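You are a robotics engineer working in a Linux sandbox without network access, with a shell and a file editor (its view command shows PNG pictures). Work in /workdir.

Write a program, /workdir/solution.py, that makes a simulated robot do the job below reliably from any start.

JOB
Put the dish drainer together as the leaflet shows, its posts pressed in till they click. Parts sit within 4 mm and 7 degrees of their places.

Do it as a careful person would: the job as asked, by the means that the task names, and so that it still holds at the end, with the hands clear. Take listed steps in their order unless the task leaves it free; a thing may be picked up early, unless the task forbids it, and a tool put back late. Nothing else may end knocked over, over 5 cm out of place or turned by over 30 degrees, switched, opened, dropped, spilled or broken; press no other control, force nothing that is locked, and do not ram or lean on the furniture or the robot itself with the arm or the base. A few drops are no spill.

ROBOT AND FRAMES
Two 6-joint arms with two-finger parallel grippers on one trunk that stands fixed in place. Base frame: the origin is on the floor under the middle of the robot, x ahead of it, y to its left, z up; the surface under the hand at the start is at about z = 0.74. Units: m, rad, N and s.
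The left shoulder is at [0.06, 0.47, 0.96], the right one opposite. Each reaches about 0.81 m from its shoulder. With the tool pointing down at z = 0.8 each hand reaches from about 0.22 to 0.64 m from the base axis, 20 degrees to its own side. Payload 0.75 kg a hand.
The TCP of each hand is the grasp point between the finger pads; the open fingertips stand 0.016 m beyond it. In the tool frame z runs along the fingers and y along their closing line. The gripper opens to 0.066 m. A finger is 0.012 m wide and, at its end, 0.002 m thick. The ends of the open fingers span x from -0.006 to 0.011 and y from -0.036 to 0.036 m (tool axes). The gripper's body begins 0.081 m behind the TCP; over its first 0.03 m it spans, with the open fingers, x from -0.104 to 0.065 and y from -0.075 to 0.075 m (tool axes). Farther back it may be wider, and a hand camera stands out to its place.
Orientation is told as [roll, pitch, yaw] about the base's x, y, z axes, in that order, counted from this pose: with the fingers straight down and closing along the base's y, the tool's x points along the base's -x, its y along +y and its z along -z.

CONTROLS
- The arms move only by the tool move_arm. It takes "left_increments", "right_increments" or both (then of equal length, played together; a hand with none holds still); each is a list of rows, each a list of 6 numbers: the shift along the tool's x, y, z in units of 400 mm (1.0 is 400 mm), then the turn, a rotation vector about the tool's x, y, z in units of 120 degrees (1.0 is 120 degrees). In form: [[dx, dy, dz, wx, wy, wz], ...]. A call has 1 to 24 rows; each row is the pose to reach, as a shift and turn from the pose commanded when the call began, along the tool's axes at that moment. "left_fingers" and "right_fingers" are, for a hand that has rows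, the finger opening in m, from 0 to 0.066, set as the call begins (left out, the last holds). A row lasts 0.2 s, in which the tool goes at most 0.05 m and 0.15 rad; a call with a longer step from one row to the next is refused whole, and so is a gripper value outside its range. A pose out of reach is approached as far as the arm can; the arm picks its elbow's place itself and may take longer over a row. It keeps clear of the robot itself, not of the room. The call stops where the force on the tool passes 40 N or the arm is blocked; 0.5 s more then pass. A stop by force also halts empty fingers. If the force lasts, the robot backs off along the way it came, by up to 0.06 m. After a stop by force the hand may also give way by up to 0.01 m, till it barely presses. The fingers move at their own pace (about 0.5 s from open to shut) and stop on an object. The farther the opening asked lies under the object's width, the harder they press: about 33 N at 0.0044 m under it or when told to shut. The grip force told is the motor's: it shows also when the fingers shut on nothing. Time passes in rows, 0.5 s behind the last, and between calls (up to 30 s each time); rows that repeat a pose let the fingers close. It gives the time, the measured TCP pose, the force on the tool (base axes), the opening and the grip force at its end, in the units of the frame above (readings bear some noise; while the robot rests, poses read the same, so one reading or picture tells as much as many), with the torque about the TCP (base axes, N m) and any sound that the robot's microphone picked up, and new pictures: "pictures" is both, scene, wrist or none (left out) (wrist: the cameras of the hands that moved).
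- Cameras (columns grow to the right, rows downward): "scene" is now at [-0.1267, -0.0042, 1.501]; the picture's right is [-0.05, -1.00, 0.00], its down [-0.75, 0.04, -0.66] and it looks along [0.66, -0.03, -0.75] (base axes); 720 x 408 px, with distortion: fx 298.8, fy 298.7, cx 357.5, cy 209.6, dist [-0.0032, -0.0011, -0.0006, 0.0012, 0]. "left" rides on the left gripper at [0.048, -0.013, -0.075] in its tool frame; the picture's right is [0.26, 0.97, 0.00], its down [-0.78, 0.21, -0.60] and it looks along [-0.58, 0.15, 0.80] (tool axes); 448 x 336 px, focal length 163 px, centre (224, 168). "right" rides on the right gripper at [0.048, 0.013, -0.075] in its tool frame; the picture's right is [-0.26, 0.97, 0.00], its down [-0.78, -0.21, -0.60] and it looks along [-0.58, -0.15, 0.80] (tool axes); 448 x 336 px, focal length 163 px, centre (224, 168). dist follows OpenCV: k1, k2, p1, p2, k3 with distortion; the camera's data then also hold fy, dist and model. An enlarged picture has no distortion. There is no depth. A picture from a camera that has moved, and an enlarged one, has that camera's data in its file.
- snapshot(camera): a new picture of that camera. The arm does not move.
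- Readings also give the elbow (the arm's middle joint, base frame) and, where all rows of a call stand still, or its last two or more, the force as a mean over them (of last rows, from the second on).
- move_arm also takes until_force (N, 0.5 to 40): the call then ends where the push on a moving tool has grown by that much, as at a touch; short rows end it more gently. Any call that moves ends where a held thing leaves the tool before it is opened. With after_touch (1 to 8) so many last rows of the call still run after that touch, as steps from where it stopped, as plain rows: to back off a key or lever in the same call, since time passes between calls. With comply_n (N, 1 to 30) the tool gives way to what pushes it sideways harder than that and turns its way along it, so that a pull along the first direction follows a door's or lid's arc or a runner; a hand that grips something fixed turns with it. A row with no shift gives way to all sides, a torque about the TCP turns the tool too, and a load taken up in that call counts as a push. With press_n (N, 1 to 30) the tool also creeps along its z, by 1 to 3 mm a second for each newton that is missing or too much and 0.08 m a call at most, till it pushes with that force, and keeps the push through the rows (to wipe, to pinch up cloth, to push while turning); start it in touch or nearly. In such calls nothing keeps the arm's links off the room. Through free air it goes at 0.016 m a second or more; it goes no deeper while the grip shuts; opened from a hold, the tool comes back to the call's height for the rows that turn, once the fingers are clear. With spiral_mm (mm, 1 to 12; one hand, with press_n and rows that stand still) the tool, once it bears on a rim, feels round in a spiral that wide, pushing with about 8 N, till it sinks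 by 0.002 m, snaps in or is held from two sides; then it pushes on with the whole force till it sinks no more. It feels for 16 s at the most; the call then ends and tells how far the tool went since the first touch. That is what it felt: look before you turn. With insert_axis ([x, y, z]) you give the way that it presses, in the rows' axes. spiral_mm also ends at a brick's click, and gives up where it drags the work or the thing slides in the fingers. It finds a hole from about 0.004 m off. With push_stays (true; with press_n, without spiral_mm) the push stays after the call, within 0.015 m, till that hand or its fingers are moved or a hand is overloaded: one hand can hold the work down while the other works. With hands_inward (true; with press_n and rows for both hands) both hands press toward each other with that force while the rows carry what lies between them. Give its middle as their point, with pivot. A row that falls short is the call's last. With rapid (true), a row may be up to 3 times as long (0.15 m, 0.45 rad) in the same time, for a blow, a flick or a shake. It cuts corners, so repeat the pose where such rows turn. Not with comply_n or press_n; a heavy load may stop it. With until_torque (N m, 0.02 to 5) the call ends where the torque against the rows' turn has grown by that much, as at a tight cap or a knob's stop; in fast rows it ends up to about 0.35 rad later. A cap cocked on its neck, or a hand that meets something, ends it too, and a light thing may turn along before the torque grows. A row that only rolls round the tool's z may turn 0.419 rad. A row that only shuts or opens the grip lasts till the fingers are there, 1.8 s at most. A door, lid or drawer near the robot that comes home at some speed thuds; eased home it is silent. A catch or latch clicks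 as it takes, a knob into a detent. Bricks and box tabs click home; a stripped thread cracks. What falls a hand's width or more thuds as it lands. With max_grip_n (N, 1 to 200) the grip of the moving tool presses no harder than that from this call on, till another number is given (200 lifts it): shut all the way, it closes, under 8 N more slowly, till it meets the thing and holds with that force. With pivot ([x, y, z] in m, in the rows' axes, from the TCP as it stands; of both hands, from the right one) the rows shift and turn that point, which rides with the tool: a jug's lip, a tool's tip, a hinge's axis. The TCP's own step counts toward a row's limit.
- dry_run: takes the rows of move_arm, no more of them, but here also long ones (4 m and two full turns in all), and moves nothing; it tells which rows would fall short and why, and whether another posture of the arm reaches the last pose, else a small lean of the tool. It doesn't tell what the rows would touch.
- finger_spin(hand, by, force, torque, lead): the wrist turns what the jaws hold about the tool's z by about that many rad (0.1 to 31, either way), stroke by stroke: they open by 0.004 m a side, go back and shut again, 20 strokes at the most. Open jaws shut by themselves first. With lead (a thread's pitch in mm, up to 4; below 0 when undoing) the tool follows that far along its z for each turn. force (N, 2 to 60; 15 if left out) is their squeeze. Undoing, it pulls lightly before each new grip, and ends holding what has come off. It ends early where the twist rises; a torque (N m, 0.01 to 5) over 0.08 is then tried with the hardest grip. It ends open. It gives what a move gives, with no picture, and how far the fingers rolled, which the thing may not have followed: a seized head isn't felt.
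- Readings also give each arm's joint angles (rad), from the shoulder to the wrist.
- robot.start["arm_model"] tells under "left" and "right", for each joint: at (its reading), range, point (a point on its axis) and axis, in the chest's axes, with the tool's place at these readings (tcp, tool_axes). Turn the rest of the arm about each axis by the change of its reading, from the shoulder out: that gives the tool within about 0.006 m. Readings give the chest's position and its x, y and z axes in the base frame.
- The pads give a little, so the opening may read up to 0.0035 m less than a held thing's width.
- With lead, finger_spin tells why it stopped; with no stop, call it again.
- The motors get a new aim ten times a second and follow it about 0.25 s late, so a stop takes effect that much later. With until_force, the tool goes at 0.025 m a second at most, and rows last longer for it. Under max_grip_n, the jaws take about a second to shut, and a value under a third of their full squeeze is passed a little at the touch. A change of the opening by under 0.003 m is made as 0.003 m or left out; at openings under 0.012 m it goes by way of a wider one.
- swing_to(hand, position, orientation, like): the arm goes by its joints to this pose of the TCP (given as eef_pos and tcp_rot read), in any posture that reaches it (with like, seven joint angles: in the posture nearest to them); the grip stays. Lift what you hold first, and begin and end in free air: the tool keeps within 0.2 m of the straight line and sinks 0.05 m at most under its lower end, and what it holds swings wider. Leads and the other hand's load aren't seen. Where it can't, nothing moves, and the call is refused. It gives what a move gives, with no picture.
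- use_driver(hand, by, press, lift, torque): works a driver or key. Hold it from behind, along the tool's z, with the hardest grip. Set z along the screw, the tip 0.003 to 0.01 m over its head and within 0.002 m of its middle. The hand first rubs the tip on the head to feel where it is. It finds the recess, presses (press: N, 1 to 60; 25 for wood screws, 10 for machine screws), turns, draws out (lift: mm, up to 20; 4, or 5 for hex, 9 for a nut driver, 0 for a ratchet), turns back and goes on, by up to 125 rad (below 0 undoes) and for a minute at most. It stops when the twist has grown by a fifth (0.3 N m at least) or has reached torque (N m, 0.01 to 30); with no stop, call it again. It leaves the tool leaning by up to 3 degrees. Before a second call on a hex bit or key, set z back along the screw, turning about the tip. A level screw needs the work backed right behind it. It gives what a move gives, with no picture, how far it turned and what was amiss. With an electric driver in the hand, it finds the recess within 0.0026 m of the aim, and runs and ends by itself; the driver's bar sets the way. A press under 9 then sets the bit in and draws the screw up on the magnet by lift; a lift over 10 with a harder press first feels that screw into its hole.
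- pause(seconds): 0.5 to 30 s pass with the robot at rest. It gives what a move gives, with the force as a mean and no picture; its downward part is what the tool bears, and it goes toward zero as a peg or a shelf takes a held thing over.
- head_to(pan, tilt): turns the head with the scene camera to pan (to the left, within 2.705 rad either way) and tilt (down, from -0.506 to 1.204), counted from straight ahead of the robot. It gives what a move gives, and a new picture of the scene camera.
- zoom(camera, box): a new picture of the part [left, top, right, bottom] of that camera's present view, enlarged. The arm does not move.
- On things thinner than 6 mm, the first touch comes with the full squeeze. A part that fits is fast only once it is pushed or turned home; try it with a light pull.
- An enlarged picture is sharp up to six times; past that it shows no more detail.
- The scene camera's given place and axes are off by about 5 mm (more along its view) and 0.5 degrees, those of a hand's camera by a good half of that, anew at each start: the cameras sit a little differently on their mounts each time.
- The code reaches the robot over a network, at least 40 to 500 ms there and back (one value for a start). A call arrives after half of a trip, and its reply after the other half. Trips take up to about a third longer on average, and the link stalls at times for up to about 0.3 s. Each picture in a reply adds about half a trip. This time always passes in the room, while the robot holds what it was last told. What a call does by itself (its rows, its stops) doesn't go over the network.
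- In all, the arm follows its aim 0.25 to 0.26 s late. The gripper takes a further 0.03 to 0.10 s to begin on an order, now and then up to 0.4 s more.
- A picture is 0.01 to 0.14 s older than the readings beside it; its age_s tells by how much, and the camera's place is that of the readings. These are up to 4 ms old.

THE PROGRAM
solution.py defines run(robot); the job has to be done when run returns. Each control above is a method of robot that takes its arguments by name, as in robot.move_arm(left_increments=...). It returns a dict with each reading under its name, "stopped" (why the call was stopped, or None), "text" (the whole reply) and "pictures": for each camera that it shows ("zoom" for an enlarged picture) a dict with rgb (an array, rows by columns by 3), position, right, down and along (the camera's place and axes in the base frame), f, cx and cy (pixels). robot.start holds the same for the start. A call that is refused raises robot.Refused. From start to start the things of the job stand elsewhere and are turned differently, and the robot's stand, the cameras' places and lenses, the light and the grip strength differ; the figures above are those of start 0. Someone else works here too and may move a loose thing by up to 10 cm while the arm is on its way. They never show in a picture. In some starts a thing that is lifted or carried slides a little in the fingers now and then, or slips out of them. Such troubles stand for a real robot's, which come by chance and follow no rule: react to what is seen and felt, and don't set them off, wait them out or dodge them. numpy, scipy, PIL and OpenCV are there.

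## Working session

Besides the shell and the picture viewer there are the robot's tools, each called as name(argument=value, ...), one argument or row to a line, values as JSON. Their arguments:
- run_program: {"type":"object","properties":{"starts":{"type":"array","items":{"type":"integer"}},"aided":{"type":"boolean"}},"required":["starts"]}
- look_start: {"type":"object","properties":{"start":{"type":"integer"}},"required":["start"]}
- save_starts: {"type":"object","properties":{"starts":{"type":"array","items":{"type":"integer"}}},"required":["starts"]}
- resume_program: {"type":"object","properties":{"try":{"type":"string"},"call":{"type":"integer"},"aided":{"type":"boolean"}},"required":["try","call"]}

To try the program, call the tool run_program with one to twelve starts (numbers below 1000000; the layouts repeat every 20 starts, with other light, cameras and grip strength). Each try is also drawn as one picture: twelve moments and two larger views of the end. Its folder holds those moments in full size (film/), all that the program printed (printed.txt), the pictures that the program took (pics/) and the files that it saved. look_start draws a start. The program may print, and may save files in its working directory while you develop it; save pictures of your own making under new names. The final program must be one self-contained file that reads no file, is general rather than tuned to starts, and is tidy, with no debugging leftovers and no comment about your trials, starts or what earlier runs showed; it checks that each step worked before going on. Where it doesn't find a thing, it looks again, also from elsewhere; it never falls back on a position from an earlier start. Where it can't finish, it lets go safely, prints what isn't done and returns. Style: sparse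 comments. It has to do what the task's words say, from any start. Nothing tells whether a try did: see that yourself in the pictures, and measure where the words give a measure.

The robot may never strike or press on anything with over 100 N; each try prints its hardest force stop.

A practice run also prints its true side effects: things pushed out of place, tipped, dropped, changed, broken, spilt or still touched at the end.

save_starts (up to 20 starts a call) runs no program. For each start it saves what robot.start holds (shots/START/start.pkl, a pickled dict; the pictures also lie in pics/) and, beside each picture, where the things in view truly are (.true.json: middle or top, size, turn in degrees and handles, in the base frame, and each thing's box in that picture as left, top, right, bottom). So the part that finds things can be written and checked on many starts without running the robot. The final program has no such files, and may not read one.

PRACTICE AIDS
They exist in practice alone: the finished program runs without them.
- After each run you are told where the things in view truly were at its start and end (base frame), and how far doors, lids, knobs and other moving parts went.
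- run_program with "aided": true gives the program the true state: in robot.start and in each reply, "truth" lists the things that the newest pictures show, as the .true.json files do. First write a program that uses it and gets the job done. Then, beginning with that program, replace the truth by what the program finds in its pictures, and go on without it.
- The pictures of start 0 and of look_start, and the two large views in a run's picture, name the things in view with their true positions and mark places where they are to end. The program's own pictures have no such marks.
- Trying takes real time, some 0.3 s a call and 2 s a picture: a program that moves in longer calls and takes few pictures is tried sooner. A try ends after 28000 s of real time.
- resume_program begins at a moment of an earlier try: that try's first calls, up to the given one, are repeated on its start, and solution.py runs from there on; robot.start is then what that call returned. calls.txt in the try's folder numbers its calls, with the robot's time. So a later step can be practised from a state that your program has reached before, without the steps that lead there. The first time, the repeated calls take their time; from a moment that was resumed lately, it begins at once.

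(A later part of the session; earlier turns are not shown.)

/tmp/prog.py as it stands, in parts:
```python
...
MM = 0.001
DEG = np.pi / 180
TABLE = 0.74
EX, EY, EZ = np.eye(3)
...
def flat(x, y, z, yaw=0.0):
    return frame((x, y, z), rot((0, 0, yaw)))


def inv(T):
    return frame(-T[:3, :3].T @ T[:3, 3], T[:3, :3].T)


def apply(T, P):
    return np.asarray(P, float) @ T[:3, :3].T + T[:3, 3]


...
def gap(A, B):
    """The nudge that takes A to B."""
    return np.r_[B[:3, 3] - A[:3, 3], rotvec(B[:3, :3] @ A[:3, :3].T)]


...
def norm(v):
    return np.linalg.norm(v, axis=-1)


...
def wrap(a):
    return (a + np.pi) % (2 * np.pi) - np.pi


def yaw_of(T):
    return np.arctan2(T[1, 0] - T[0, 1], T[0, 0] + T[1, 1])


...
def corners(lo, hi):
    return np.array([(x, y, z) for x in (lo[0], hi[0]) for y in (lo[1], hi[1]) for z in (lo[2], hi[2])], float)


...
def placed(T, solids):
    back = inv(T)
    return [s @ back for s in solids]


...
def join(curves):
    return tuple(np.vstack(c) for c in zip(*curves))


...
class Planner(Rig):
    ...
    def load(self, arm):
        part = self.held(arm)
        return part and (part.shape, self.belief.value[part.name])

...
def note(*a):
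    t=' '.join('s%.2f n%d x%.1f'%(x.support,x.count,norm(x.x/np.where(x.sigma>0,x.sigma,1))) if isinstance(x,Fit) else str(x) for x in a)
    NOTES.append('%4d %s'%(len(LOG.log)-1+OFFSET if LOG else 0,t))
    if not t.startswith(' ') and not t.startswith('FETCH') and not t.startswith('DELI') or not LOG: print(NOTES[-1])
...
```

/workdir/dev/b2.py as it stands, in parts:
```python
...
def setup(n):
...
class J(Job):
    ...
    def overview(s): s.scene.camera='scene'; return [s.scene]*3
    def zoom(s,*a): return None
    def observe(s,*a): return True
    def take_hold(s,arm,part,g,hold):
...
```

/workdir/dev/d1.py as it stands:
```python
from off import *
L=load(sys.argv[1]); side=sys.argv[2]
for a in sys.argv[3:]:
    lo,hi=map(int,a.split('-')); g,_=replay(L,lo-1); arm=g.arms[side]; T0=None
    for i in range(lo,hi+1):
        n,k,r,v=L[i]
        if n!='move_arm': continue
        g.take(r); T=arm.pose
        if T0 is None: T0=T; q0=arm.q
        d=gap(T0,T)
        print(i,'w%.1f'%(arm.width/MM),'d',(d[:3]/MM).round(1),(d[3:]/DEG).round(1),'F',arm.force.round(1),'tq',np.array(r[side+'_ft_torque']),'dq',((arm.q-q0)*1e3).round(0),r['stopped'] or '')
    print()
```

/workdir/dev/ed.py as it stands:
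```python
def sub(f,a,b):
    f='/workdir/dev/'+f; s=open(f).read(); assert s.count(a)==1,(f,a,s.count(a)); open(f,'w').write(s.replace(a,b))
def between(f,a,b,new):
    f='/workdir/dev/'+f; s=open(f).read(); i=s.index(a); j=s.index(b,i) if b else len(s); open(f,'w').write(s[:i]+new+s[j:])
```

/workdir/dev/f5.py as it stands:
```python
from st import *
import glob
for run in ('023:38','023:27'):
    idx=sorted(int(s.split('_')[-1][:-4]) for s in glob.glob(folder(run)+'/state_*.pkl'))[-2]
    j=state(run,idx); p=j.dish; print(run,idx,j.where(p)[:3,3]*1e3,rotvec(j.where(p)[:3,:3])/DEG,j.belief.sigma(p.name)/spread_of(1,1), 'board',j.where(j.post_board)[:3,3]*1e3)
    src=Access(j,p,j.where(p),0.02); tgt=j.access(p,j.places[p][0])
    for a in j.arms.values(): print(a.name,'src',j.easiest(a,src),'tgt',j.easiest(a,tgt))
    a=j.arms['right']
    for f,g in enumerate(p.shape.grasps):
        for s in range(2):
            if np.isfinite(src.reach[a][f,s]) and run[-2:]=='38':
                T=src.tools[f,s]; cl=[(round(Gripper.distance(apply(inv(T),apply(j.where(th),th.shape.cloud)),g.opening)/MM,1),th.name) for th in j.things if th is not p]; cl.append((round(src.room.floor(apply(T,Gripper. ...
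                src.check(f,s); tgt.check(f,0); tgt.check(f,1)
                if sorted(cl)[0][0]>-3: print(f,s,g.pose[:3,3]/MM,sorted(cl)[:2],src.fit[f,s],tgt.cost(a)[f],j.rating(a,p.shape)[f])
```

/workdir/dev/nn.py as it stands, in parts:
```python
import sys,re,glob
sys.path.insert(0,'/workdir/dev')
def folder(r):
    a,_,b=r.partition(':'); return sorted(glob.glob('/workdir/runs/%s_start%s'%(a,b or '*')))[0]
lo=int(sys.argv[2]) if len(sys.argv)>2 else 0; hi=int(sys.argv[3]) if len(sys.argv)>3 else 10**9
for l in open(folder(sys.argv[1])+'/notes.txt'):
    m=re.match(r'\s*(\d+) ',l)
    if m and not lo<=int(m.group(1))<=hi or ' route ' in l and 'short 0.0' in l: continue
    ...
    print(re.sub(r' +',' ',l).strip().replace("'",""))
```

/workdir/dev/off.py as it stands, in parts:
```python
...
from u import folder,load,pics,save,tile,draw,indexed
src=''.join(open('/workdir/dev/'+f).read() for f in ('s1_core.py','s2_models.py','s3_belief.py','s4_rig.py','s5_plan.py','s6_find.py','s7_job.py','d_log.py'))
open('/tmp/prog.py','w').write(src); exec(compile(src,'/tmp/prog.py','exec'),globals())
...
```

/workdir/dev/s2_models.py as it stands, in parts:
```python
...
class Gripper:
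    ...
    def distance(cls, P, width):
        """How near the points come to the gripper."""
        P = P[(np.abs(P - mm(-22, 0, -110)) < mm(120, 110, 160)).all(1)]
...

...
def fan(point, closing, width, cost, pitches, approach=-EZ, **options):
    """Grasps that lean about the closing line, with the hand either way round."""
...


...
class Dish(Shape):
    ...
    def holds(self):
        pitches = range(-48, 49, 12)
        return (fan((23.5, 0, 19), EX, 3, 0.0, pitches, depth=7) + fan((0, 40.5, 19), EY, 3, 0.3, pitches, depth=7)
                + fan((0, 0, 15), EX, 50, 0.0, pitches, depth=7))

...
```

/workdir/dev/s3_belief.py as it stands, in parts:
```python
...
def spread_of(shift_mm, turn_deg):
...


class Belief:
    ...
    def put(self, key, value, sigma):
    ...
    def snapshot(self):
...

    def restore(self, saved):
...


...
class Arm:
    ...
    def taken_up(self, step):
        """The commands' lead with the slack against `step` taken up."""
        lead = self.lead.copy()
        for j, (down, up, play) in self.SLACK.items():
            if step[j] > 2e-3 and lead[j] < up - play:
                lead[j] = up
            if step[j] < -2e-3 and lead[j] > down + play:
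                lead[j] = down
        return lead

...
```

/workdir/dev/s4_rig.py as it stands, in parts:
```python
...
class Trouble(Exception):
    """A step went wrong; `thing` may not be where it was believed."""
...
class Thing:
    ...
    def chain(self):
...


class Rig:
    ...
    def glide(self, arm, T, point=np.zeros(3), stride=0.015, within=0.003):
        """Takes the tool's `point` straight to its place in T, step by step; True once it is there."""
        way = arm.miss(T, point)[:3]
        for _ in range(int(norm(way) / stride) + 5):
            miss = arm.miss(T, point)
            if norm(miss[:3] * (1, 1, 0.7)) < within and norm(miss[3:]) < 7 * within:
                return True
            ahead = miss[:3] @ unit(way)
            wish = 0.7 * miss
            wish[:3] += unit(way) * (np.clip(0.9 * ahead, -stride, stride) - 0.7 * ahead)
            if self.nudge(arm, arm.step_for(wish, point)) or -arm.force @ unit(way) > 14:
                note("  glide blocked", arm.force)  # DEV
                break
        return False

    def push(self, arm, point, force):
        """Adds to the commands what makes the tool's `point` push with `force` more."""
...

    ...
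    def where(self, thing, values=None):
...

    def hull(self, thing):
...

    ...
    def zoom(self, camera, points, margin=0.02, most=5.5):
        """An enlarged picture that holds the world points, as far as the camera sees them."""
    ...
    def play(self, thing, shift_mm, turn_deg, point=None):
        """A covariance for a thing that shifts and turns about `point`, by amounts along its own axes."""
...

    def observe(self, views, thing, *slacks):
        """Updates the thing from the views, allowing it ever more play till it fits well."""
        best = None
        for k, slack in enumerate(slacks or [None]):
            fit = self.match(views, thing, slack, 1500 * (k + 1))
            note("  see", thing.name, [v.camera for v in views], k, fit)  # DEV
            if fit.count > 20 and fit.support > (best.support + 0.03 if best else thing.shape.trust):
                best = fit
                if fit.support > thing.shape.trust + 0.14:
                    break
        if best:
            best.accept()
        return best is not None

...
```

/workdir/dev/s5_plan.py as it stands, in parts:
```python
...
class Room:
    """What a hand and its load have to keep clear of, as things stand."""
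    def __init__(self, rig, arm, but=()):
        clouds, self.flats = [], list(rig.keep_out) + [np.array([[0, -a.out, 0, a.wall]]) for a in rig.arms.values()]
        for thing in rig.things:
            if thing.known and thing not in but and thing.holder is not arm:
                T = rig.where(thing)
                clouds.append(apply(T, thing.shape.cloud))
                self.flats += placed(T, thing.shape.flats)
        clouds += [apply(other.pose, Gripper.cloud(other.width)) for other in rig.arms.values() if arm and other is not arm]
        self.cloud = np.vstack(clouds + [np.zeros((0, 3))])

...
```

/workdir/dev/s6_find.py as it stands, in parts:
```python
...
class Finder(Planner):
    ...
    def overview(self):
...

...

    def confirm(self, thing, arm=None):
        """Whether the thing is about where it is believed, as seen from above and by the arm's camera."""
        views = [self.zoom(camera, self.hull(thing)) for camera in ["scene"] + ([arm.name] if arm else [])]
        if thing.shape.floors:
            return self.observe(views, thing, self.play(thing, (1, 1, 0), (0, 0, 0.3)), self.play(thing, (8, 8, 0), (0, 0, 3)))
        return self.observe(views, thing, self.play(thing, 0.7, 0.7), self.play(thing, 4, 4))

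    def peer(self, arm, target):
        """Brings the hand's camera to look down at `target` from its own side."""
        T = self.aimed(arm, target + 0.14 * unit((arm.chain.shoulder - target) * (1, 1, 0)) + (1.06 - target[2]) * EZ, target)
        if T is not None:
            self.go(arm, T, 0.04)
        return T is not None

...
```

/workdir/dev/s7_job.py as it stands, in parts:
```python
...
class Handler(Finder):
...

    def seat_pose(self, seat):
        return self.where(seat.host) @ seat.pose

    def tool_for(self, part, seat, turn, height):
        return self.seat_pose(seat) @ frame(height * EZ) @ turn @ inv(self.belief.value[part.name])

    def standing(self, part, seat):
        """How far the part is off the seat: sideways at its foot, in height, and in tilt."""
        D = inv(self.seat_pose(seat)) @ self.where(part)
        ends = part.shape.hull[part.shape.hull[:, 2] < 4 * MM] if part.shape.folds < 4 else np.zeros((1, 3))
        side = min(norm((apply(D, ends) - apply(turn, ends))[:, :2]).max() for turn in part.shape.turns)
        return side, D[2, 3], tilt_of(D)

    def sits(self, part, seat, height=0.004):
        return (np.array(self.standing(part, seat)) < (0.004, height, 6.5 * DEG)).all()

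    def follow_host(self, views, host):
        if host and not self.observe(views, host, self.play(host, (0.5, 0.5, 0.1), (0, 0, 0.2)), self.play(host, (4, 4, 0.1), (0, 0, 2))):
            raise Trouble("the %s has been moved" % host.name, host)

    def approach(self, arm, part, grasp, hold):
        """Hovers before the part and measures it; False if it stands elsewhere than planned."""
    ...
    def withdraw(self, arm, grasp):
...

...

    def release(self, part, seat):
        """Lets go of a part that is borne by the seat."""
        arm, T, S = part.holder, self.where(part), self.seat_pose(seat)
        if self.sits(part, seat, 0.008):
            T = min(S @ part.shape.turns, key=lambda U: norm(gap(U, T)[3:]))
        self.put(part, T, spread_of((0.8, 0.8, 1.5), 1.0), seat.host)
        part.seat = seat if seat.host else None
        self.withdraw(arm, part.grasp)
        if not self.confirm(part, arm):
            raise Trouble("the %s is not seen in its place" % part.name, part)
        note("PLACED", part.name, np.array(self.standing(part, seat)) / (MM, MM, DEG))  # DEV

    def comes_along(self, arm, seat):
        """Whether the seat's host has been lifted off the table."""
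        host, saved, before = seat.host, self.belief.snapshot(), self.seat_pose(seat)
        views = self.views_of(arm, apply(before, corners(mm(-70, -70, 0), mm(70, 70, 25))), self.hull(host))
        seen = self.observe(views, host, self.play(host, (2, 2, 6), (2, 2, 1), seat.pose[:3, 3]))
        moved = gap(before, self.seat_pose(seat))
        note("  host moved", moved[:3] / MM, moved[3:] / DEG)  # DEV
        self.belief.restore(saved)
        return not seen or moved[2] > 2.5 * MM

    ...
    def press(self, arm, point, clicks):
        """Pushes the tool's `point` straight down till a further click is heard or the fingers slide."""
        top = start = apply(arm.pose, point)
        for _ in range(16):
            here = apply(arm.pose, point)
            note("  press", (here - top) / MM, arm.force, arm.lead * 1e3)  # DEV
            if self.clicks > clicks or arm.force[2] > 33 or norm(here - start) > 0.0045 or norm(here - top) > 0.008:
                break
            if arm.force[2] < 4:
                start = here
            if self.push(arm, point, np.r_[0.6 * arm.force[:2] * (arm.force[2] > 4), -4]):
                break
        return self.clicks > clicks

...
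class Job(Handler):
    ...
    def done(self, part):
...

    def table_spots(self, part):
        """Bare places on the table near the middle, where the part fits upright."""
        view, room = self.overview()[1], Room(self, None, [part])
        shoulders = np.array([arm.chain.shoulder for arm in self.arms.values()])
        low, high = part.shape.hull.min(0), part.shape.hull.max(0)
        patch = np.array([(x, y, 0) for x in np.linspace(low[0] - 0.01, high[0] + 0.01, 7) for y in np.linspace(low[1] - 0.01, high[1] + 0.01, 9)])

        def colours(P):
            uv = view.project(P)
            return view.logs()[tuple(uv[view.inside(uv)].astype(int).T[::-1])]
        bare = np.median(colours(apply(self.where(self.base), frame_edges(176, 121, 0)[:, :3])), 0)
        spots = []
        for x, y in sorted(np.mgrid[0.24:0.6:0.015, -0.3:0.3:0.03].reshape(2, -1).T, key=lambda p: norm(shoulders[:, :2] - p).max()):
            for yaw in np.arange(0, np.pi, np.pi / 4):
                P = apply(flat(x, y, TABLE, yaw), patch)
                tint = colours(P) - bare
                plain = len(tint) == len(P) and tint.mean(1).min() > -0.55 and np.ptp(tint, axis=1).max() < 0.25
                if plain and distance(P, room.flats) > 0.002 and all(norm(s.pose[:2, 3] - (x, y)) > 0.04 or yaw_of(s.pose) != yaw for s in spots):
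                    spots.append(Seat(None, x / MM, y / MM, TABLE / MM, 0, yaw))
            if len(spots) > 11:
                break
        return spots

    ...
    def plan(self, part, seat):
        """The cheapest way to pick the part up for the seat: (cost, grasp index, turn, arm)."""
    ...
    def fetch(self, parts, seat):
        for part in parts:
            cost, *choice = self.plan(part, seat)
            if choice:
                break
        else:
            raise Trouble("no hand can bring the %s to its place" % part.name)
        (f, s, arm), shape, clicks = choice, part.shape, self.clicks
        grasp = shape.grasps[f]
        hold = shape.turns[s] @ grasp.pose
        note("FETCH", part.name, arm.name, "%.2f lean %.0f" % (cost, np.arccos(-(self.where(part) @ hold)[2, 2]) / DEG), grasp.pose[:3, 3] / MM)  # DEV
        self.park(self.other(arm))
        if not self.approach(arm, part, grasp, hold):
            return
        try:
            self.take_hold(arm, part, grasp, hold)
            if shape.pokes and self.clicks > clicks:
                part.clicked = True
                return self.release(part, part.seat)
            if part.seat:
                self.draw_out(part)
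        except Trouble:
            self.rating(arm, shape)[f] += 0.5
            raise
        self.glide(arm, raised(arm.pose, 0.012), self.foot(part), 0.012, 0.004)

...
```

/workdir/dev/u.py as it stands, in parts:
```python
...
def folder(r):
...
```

```bash
cd /workdir/dev; python nn.py 023:38 234 297 | cut -c1-120; python d1.py 023:35 left 679-689
```

```text
234 see base [left, scene, right] 0 s0.81 n747 x1.2
234 see hoop 3 [left, scene, right] 0 s0.71 n194 x1.3
234 standing [3.8 38.3 1.3]
236 feed over 7.8 off 1.9 [1.1 -1.5] [-0.4 -0.1 -0.1] [-0.7 0.8 1.9] [-0.9 7.5 6.6 1.2 -11.3 0.7]
237 feed over 6.2 off 1.9 [0.9 1.3] [0.0 -0.0 0.4] [0.1 -1.1 1.2] [-1.1 7.0 5.5 1.2 -2.4 3.5]
238 feed over 5.3 off 1.4 [0.5 1.0] [0.1 0.1 0.4] [0.0 -0.9 1.7] [-0.3 9.8 1.6 2.8 3.0 4.2]
239 feed over 4.2 off 0.8 [-0.5 0.0] [0.2 0.2 -0.3] [-0.4 0.3 1.1] [-0.2 9.2 2.9 6.1 -0.0 -6.8]
240 feed over 0.9 off 1.4 [1.0 -0.8] [-0.3 -0.1 0.1] [-0.7 1.2 0.7] [-1.1 6.4 4.0 0.2 -3.7 4.5]
241 feed over 0.5 off 1.5 [1.0 -1.0] [-0.3 -0.1 0.1] [-0.9 1.1 0.9] [-1.5 8.5 4.8 -3.7 -8.5 9.6]
242 feed over 0.1 off 1.0 [-0.3 0.8] [0.3 0.1 0.1] [-0.1 -0.3 1.3] [0.4 10.9 2.4 -1.0 0.4 5.2]
243 feed over -1.2 off 1.3 [-1.0 0.7] [0.3 0.1 0.1] [-0.2 -0.6 1.9] [1.4 10.8 2.5 1.8 2.4 4.1]
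244 feed over -1.5 off 0.9 [-0.8 0.2] [0.2 0.1 0.1] [-2.0 0.7 5.2] [1.1 14.0 1.7 3.1 0.5 4.2]
245 feed over -2.2 off 0.3 [-0.1 -0.2] [0.0 0.1 -0.1] [-2.5 3.8 4.0] [-0.7 12.0 3.2 7.2 -3.1 0.6]
246 feed over -2.2 off 0.2 [-0.0 0.1] [0.1 0.1 -0.1] [-2.2 2.0 5.6] [-1.0 15.2 3.8 5.1 -5.4 1.5]
247 feed over -2.3 off 0.3 [0.1 0.2] [0.1 0.1 -0.1] [-2.8 2.2 6.8] [-1.2 14.8 4.0 5.4 -5.2 -1.0]
250 see base [left, scene, right] 0 s0.82 n695 x1.4
250 see hoop 3 [left, scene, right] 0 s0.72 n170 x0.8
250 standing [1.3 15.8 0.7]
250 feed over -2.2 off 1.4 [-0.4 1.0] [0.5 0.5 0.4] [-2.8 2.2 6.8] [-1.2 14.8 4.0 5.4 -5.2 -1.0]
251 feed over -2.4 off 1.2 [-0.2 0.9] [0.4 0.5 0.3] [-1.8 0.0 7.8] [-2.4 13.6 5.4 8.2 2.9 1.5]
252 feed over -2.4 off 0.7 [-0.1 -0.5] [0.5 0.5 -0.2] [-1.9 0.5 4.9] [-2.4 15.1 2.8 11.4 3.5 -6.5]
253 feed over -2.6 off 1.0 [-0.0 -0.7] [0.4 0.5 -0.3] [-2.9 1.4 6.7] [-3.1 13.9 4.0 12.1 -0.7 -10.7]
254 feed over -2.6 off 1.0 [0.1 -0.7] [0.4 0.5 -0.3] [-2.5 1.9 7.2] [-3.2 14.0 3.8 12.0 -3.2 -14.7]
255 feed over -2.7 off 0.5 [0.3 -0.1] [0.3 0.5 0.2] [-3.2 1.4 7.3] [-3.2 14.1 3.2 11.0 -3.0 -10.4]
256 feed over -2.9 off 0.7 [0.5 0.0] [0.2 0.4 0.3] [-3.4 1.4 7.1] [-2.8 13.4 5.0 5.5 -4.3 1.0]
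262 see base [left, scene, right] 0 s0.82 n727 x1.3
262 see hoop 3 [left, scene, right] 0 s0.79 n184 x1.9
262 standing [1.6 28.4 1.7]
264 feed over 7.3 off 0.5 [-0.2 -0.2] [0.0 0.3 0.4] [-1.6 4.2 0.1] [-0.1 11.4 -11.3 7.3 7.4 -0.3]
265 feed over 6.0 off 4.0 [-0.8 3.7] [0.6 0.3 0.2] [-0.8 1.6 0.6] [-0.8 6.8 -3.1 5.9 1.9 -2.6]
266 feed over 5.9 off 4.0 [-0.9 3.7] [0.6 0.3 0.2] [-0.7 1.5 0.3] [-0.5 6.5 -2.9 7.6 8.1 -4.5]
267 feed over 5.7 off 1.7 [-0.8 1.4] [0.2 0.2 -0.0] [-1.2 2.8 -0.0] [-0.7 6.7 -3.7 10.2 6.8 -8.3]
268 feed over 4.7 off 1.3 [0.4 1.2] [0.1 -0.1 0.1] [-0.3 1.2 0.4] [0.7 8.9 -1.6 -0.6 5.0 2.9]
269 feed over 3.2 off 0.9 [0.0 -0.9] [-0.3 -0.1 -0.0] [-0.5 1.8 0.6] [0.7 8.6 -1.2 0.5 -0.8 4.1]
270 feed over 0.0 off 1.9 [0.3 -1.6] [-0.5 -0.2 -0.3] [-0.6 2.5 0.3] [0.3 4.3 0.3 0.8 -4.7 0.2]
271 feed over 0.1 off 1.5 [0.2 -1.2] [-0.4 -0.2 -0.2] [-1.7 3.8 0.4] [0.5 4.1 1.1 -0.3 -6.6 0.4]
272 feed over 0.5 off 0.6 [0.2 0.5] [-0.2 -0.2 -0.1] [-0.9 1.5 0.8] [0.4 6.9 3.8 -4.8 -8.2 4.6]
273 feed over -0.3 off 2.1 [-0.0 2.0] [0.0 -0.1 0.1] [-0.6 0.6 0.8] [-0.1 7.8 4.0 -3.8 -3.3 4.3]
274 feed over -1.0 off 2.5 [-1.1 2.0] [-0.1 0.1 0.2] [-0.5 1.6 2.0] [-0.2 8.2 4.0 2.1 -0.5 2.0]
275 feed over -1.1 off 2.4 [-1.1 1.9] [-0.1 0.2 0.3] [-1.0 -0.5 3.6] [-1.1 10.7 4.9 4.7 -1.2 3.0]
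276 feed over -1.7 off 1.7 [-1.1 1.1] [-0.3 0.3 0.2] [-1.5 2.3 3.9] [-2.5 12.6 4.0 10.7 -2.2 -1.2]
277 feed over -1.8 off 1.6 [-0.9 1.3] [-0.2 0.3 0.1] [-1.8 1.5 6.0] [-3.0 15.6 4.3 11.4 -2.5 -2.5]
278 feed over -3.6 off 2.0 [1.6 -0.9] [-0.6 -0.3 -0.3] [-2.5 1.9 4.7] [-2.9 13.8 6.0 1.9 -2.6 0.8]
279 feed over -4.0 off 2.3 [1.9 -0.9] [-0.6 -0.3 -0.3] [-3.5 1.6 4.6] [-4.1 12.7 6.3 -5.4 -7.0 0.1]
282 see base [left, scene, right] 0 s0.79 n657 x0.9
282 see hoop 3 [left, scene, right] 0 s0.75 n151 x2.0
282 standing [0.7 15.0 1.7]
282 feed over -3.0 off 0.8 [-0.4 -0.3] [-0.5 1.7 0.3] [-3.5 1.6 4.6] [-4.1 12.7 6.3 -5.4 -7.0 0.1]
283 feed over -3.2 off 0.7 [-0.4 -0.1] [-0.5 1.8 0.4] [-3.7 1.8 5.6] [-5.2 12.6 4.4 1.2 -5.6 1.5]
284 feed over -3.7 off 0.6 [0.3 -0.3] [-0.5 1.7 0.3] [-2.7 1.2 3.9] [-5.8 12.1 4.4 1.4 -7.0 6.7]
285 feed over -3.9 off 0.6 [0.5 -0.0] [-0.4 1.6 0.2] [-5.2 2.2 5.9] [-5.7 14.7 5.4 -2.5 -9.5 11.8]
286 feed over -4.2 off 1.3 [0.4 1.2] [-0.1 1.9 -0.0] [-5.6 1.1 8.4] [-8.8 13.6 3.3 4.3 -5.0 0.7]
287 feed over -4.8 off 1.4 [1.1 0.8] [-0.1 1.6 0.1] [-4.7 0.8 5.8] [-7.8 13.6 3.3 -3.8 5.7 7.1]
290 see base [left, scene, right] 0 s0.78 n655 x0.9
290 see hoop 3 [left, scene, right] 0 s0.78 n143 x1.4
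290 standing [1.1 14.0 2.9]
291 sink h 13.5 [0.1 -0.1] [-0.4 2.9 0.3] [-3.2 2.2 2.2]
292 sink h 6.3 [-1.3 -0.7] [-0.5 2.2 0.2] [-1.6 3.4 0.5]
293 sink h 4.2 [-1.0 -0.7] [-0.1 1.6 0.1] [-1.3 2.8 0.9]
294 sink h 0.4 [-0.6 -0.3] [-0.1 0.9 0.1] [-1.5 3.8 0.3]
295 sink h -0.5 [-0.7 -0.3] [0.0 0.6 -0.1] [-1.5 2.9 1.4]
296 sink h -0.6 [-0.7 0.6] [0.1 0.4 0.1] [-2.6 3.8 3.2]
297 sink h -0.7 [-0.7 1.0] [0.2 0.2 0.1] [-3.3 4.4 5.7]
679 w29.6 d [0. 0. 0.] [0. 0. 0.] F [-4.   4.6  0.1] tq [-0.08 -0.1   0.  ] dq [0. 0. 0. 0. 0. 0.] 
680 w29.6 d [  6.1  -7.2 -11.4] [-0.1 -0.1 -0.3] F [-6.   6.8  0.1] tq [-0.1  -0.09 -0.02] dq [  0.  56. -67.   7.   9. -10.] 
681 w29.6 d [ 10.7 -11.8 -14.5] [-0.2 -0.3 -0.3] F [-6.5  6.9  0.5] tq [-0.08 -0.1  -0.06] dq [   0.   89. -120.    8.   24.  -12.] 
682 w29.6 d [ 13.9 -14.7 -23.3] [-0.2 -0.2 -0.3] F [-6.8  6.4  0.7] tq [-0.04 -0.09 -0.03] dq [  -0.  124. -159.   10.   30.  -14.] 
683 w29.6 d [ 18.8 -20.5 -28.9] [-0.2 -0.2 -0.4] F [-7.7  7.8 -0.3] tq [-0.07 -0.11  0.  ] dq [   0.  173. -237.   16.   59.  -21.] 
684 w29.6 d [ 21.9 -22.7 -37.4] [ 0.1 -0.2 -0.4] F [-7.7  7.4  0.5] tq [-0.08 -0.06  0.01] dq [  -0.  211. -284.   13.   71.  -23.] 
685 w29.6 d [ 23.9 -24.3 -30.6] [-0.1 -0.5 -0.4] F [ 0.2 -0.4 -1.2] tq [0.06 0.05 0.01] dq [  -0.  214. -310.   13.   89.  -25.] 
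686 w29.6 d [ 23.2 -25.2 -31.9] [-0.4 -0.5 -0.3] F [ 5.1 -5.5 -0.2] tq [0.12 0.06 0.04] dq [   1.  213. -302.   16.   77.  -23.] 
687 w29.6 d [ 22.1 -23.  -38.1] [-0.1 -0.1 -0.3] F [ 5.  -4.9 -0.2] tq [0.07 0.05 0.  ] dq [  -1.  213. -285.   17.   69.  -24.] 
688 w29.6 d [ 21.2 -21.  -39.8] [ 0.4  0.4 -0.4] F [ 0.1 -2.  -1. ] tq [-0.06 -0.06 -0.03] dq [  -2.  212. -283.   21.   79.  -30.] 
689 w29.6 d [ 20.6 -20.3 -40.8] [ 0.7  0.5 -0.5] F [-3.9  3.6 -1. ] tq [-0.08 -0.09  0.  ] dq [  -2.  211. -281.   21.   82.  -32.] 
```

```bash
cd /workdir/dev; cat > slides.py <<'E'
from off import *
for run in sys.argv[1:]:
    L=pickle.load(open(folder(run)+'/log.pkl','rb')); out=[]
    for i in range(2,len(L)):
        a,b=L[i-1][3],L[i][3]
        for n,(h,k) in b[1].items():
            if h in('left','right') and a[1][n][0]==h:
                d=gap(a[0][n],b[0][n])
                if norm(d[:3])>3.5*MM or norm(d[3:])>3*DEG: out.append('%d %s %s %s'%(i-1,n,(d[:3]/MM).round(0),(d[3:]/DEG).round(0)))
            elif h is None and a[1][n]==(None,True) and k:
                d=gap(a[0][n],b[0][n])
                if i>35 and norm(d[:3])>5*MM: out.append('%d ROOM %s %s'%(i-1,n,(d[:3]/MM).round(0)))
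    print(run,'; '.join(out))
E
python slides.py 023:20 023:24 023:25 023:27 023:29 023:33 023:35 023:38
```

```text
023:20 393 ROOM sponge dish [-3.  1.  4.]; 440 ROOM cutlery cup [-3.  2.  5.]; 772 post 2 [-4. -0.  2.] [ 0. -4.  0.]
023:24 396 ROOM sponge dish [ 5. -2. -7.]; 709 post 1 [-2. -1.  3.] [ 0. -2. -0.]
023:25 422 ROOM cutlery cup [-3.  1.  4.]
023:27 
023:29 174 hoop 3 [-3. -0.  1.] [ 0. -1. -0.]; 390 ROOM sponge dish [-5.  2.  7.]
023:33 297 hoop 5 [3. 2. 1.] [-1.  2.  1.]; 357 hoop 6 [5. 1. 1.] [-1.  3.  1.]; 390 ROOM sponge dish [-3.  2.  5.]; 844 post 3 [4. 1. 1.] [-1.  2.  1.]
023:35 247 hoop 4 [3. 1. 0.] [-1.  2.  1.]; 445 ROOM cutlery cup [-4.  3.  4.]
023:38 
```

```bash
cd /workdir/dev; python - <<'E'
from ed import *
sub('s2_models.py',"""        return (fan((23.5, 0, 19), EX, 3, 0.0, pitches, depth=7) + fan((0, 40.5, 19), EY, 3, 0.3, pitches, depth=7)
                + fan((0, 0, 15), EX, 50, 0.0, pitches, depth=7))""","""        pinches = [((23.5, y, 19), EX, abs(y) / 50) for y in (0, -27, 27)] + [((x, 40.5, 19), EY, 0.3 + abs(x) / 30) for x in (0, -9, 9)]
        return sum((fan(point, closing, 3, cost, pitches, depth=7) for point, closing, cost in pinches),
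                   fan((0, 0, 15), EX, 50, 0.0, pitches, depth=7))""")
sub('s3_belief.py',"""            if step[j] > 2e-3 and lead[j] < up - play:
                lead[j] = up
            if step[j] < -2e-3 and lead[j] > down + play:""","""            if step[j] > (8e-4 if j == 1 else 2e-3) and lead[j] < up - play:
                lead[j] = up
            if step[j] < -2e-3 and lead[j] > down + play:""")
sub('s4_rig.py',"for _ in range(int(norm(way) / stride) + 5):","for _ in range(int(norm(way) / stride) + 9):")
sub('s4_rig.py',"    def observe(self, views, thing, *slacks):","    def observe(self, views, thing, *slacks, gain=0.05):")
sub('s4_rig.py',"(best.support + 0.03 if best","(best.support + gain if best")
sub('s5_plan.py',"if thing.known and thing not in but and thing.holder is not arm:","if thing.known and not any(link in but or link is arm for link in thing.chain()):")
between('s6_find.py',"    def confirm(self","    def peer(",'''    def seat_pose(self, seat):
        return self.where(seat.host) @ seat.pose

    def seated(self, part, seat):
        """The part's pose if it sat exactly in the seat."""
        return min(self.seat_pose(seat) @ part.shape.turns, key=lambda T: norm(gap(T, self.where(part))[3:]))

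    def confirm(self, thing, arm=None):
        """Whether the thing is in its seat or about where it is believed, as seen from above and by the arm's camera."""
        views = [self.zoom(camera, self.hull(thing)) for camera in ["scene"] + ([arm.name] if arm else [])]
        if thing.shape.floors:
            return self.observe(views, thing, self.play(thing, (1, 1, 0), (0, 0, 0.3)), self.play(thing, (8, 8, 0), (0, 0, 3)))
        if thing.seat:
            saved = self.belief.snapshot()
            self.put(thing, self.seated(thing, thing.seat), spread_of(0.9, 1.0), thing.seat.host)
            if self.observe(views, thing, None, self.play(thing, 4, 4), gain=0.12):
                return True
            self.belief.restore(saved)
        return self.observe(views, thing, self.play(thing, 0.7, 0.7), self.play(thing, 4, 4))

''')
sub('s7_job.py',"""    def seat_pose(self, seat):
        return self.where(seat.host) @ seat.pose

""","")
between('s7_job.py',"    def release(self","    def comes_along",'''    def release(self, part, seat):
        """Lets go of a part that is borne by the seat."""
        arm = part.holder
        self.put(part, self.seated(part, seat) if self.sits(part, seat, 0.008) else self.where(part), spread_of(1.5, 1.5), seat.host)
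        part.seat = seat if seat.host else None
        self.withdraw(arm, part.grasp)
        if not self.confirm(part, arm) or (part.seat and not self.sits(part, seat, 0.008)):
            raise Trouble("the %s is not seen in its place" % part.name, part)
        note("PLACED", part.name, np.array(self.standing(part, seat)) / (MM, MM, DEG))  # DEV

''')
sub('s7_job.py',"moved[2] > 2.5 * MM","moved[2] > 4.5 * MM")
sub('s7_job.py',"""            if self.push(arm, point, np.r_[0.6 * arm.force[:2] * (arm.force[2] > 4), -4]):""","""            sideways = 0.4 * arm.force[:2] * (arm.force[2] > 4) - 600 * (here - top)[:2]
            if self.push(arm, point, np.r_[sideways, -4]):""")
sub('s7_job.py',"norm(here - start) > 0.0045 or norm(here - top) > 0.008","start[2] - here[2] > 0.004 or norm(here - top) > 0.008")
sub('s7_job.py',"        view, room = self.overview()[1], Room(self, None, [part])\n","        view, room = self.zoom(\"scene\", corners((0.15, -0.3, TABLE), (0.65, 0.3, TABLE))), Room(self, None, [part])\n")
sub('s7_job.py',"np.mgrid[0.24:0.6:0.015,","np.mgrid[0.21:0.6:0.015,")
sub('s7_job.py',"""        if not self.approach(arm, part, grasp, hold):
            return
        try:""","""        if not self.approach(arm, part, grasp, hold) or self.done(part):
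            return
        try:""")
sub('b2.py',"    def zoom(s,*a): return None","    def zoom(s,*a): s.scene.camera='scene'; return s.scene")
sub('b2.py',"def observe(s,*a)","def observe(s,*a,**k)")
E
cat > f7.py <<'E'
# random placements of dish / cup: is there a plan?
from b2 import *
rng=np.random.default_rng(1); bad=0; N=0
which=sys.argv[1]
for n in (0,1,2,3,6,8,10,11,12,13,14,17,18,19):
    j=setup(n); j.__class__=J
    for parts,seats in j.steps[:1 if which=='dish' else 2]:
        for p,s in zip(parts,seats): j.put(p,j.seat_pose(s),np.zeros(6),j.base); p.seat=s
    p=j.dish if which=='dish' else j.cup; T0=j.where(p); res=[]
    for k in range(8):
        while True:
            d=rng.uniform(-.1,.1,2)
            T=flat(*(T0[:2,3]+d),0.75,rng.uniform(0,6.3)); P=apply(T,p.shape.cloud)
            if norm(d)<.1 and T[0,3]>.25 and all(distance(P,placed(j.where(o),[o.shape.envelope] if o.shape.folds!=1 or o is j.base else o.shape.solids[:2]+o.shape.solids[3:]))>.006 for o in j.things if o is not p): break
        j.put(p,T,np.zeros(6)); c=j.plan(p,j.places[p][0])[0]; res.append('%.1f'%c+('' if c<99 else str(apply(inv(j.where(j.post_board)),T[:3,3])[:2].round(2))+'%.0f'%(wrap(yaw_of(T)-yaw_of(j.where(j.post_board)))/DEG))); N+=1; bad+=c>99
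    print(n,*res,flush=True)
print(bad,N)
E
python f7.py dish > /tmp/o1 & python f7.py cup > /tmp/o2; wait; cat /tmp/o1 /tmp/o2; python f5.py | head -3
```

```text
0 4.4 4.4 4.4 6.2 4.4 4.4 4.4 6.2
1 4.8 4.5 6.4 6.2 6.4 5.9 8.6 4.8
2 4.5 4.4 4.4 4.4 7.2 4.5 4.4 4.4
3 4.4 4.5 inf[-0.    0.01]106 inf[0.02 0.01]-23 inf[0.01 0.02]-117 6.1 inf[-0.02  0.02]-114 4.7
6 4.4 4.4 4.4 4.4 5.7 4.4 4.4 6.5
8 4.5 4.6 4.4 4.3 4.3 4.4 4.4 4.4
10 4.6 4.8 4.4 4.7 4.4 4.5 4.4 4.4
11 4.4 4.4 4.6 6.9 4.4 4.4 4.4 4.5
12 4.4 6.7 6.1 4.6 4.3 6.1 5.9 4.3
13 4.4 7.2 4.4 4.6 4.5 4.4 4.6 4.3
14 4.4 6.3 6.1 8.3 5.4 6.4 6.1 4.4
17 4.5 4.5 4.5 5.9 4.4 6.4 6.2 4.4
18 6.1 6.8 5.2 6.4 6.1 6.8 6.4 inf[-0.01  0.04]92
19 4.3 4.3 4.7 4.5 5.7 4.3 4.3 4.5
5 112
0 0.1 0.1 0.1 0.1 0.1 0.1 0.1 0.1
1 0.0 0.0 0.0 0.0 0.0 0.0 0.0 0.0
2 0.0 0.0 0.0 0.0 0.0 0.6 0.0 0.0
3 0.0 0.0 0.0 0.0 0.0 0.0 0.0 0.0
6 0.0 0.0 0.0 0.0 0.0 0.0 0.0 0.0
8 0.0 0.0 0.0 0.0 0.0 0.0 0.0 0.0
10 0.0 0.0 0.0 0.0 0.0 0.0 0.0 0.0
11 0.0 0.0 0.0 0.0 0.0 0.0 0.0 0.0
12 0.0 0.0 0.0 0.0 0.0 0.0 0.0 0.0
13 0.0 0.5 0.0 0.0 0.0 0.0 0.2 0.0
14 0.0 0.0 0.0 0.0 0.0 0.0 0.0 0.0
17 0.0 0.0 0.0 0.0 0.0 0.0 0.0 0.0
18 0.0 0.4 0.0 0.0 0.0 0.0 0.0 0.0
19 0.0 0.0 0.0 0.0 0.0 0.0 0.0 0.0
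0 112
023:38 509 [ 447.49 -255.1   749.7 ] [   1.11   -1.69 -176.86] [2.72 2.77 1.38 0.36 0.45 0.39] board [ 425.76 -321.76  739.8 ]
left src (np.float64(inf), np.int64(0), np.int64(0)) tgt (np.float64(3.850555422752485), np.int64(117), np.int64(1))
right src (np.float64(1.5927495433164793), np.int64(57), np.int64(1)) tgt (np.float64(3.68511269273747), np.int64(102), np.int64(0))
```

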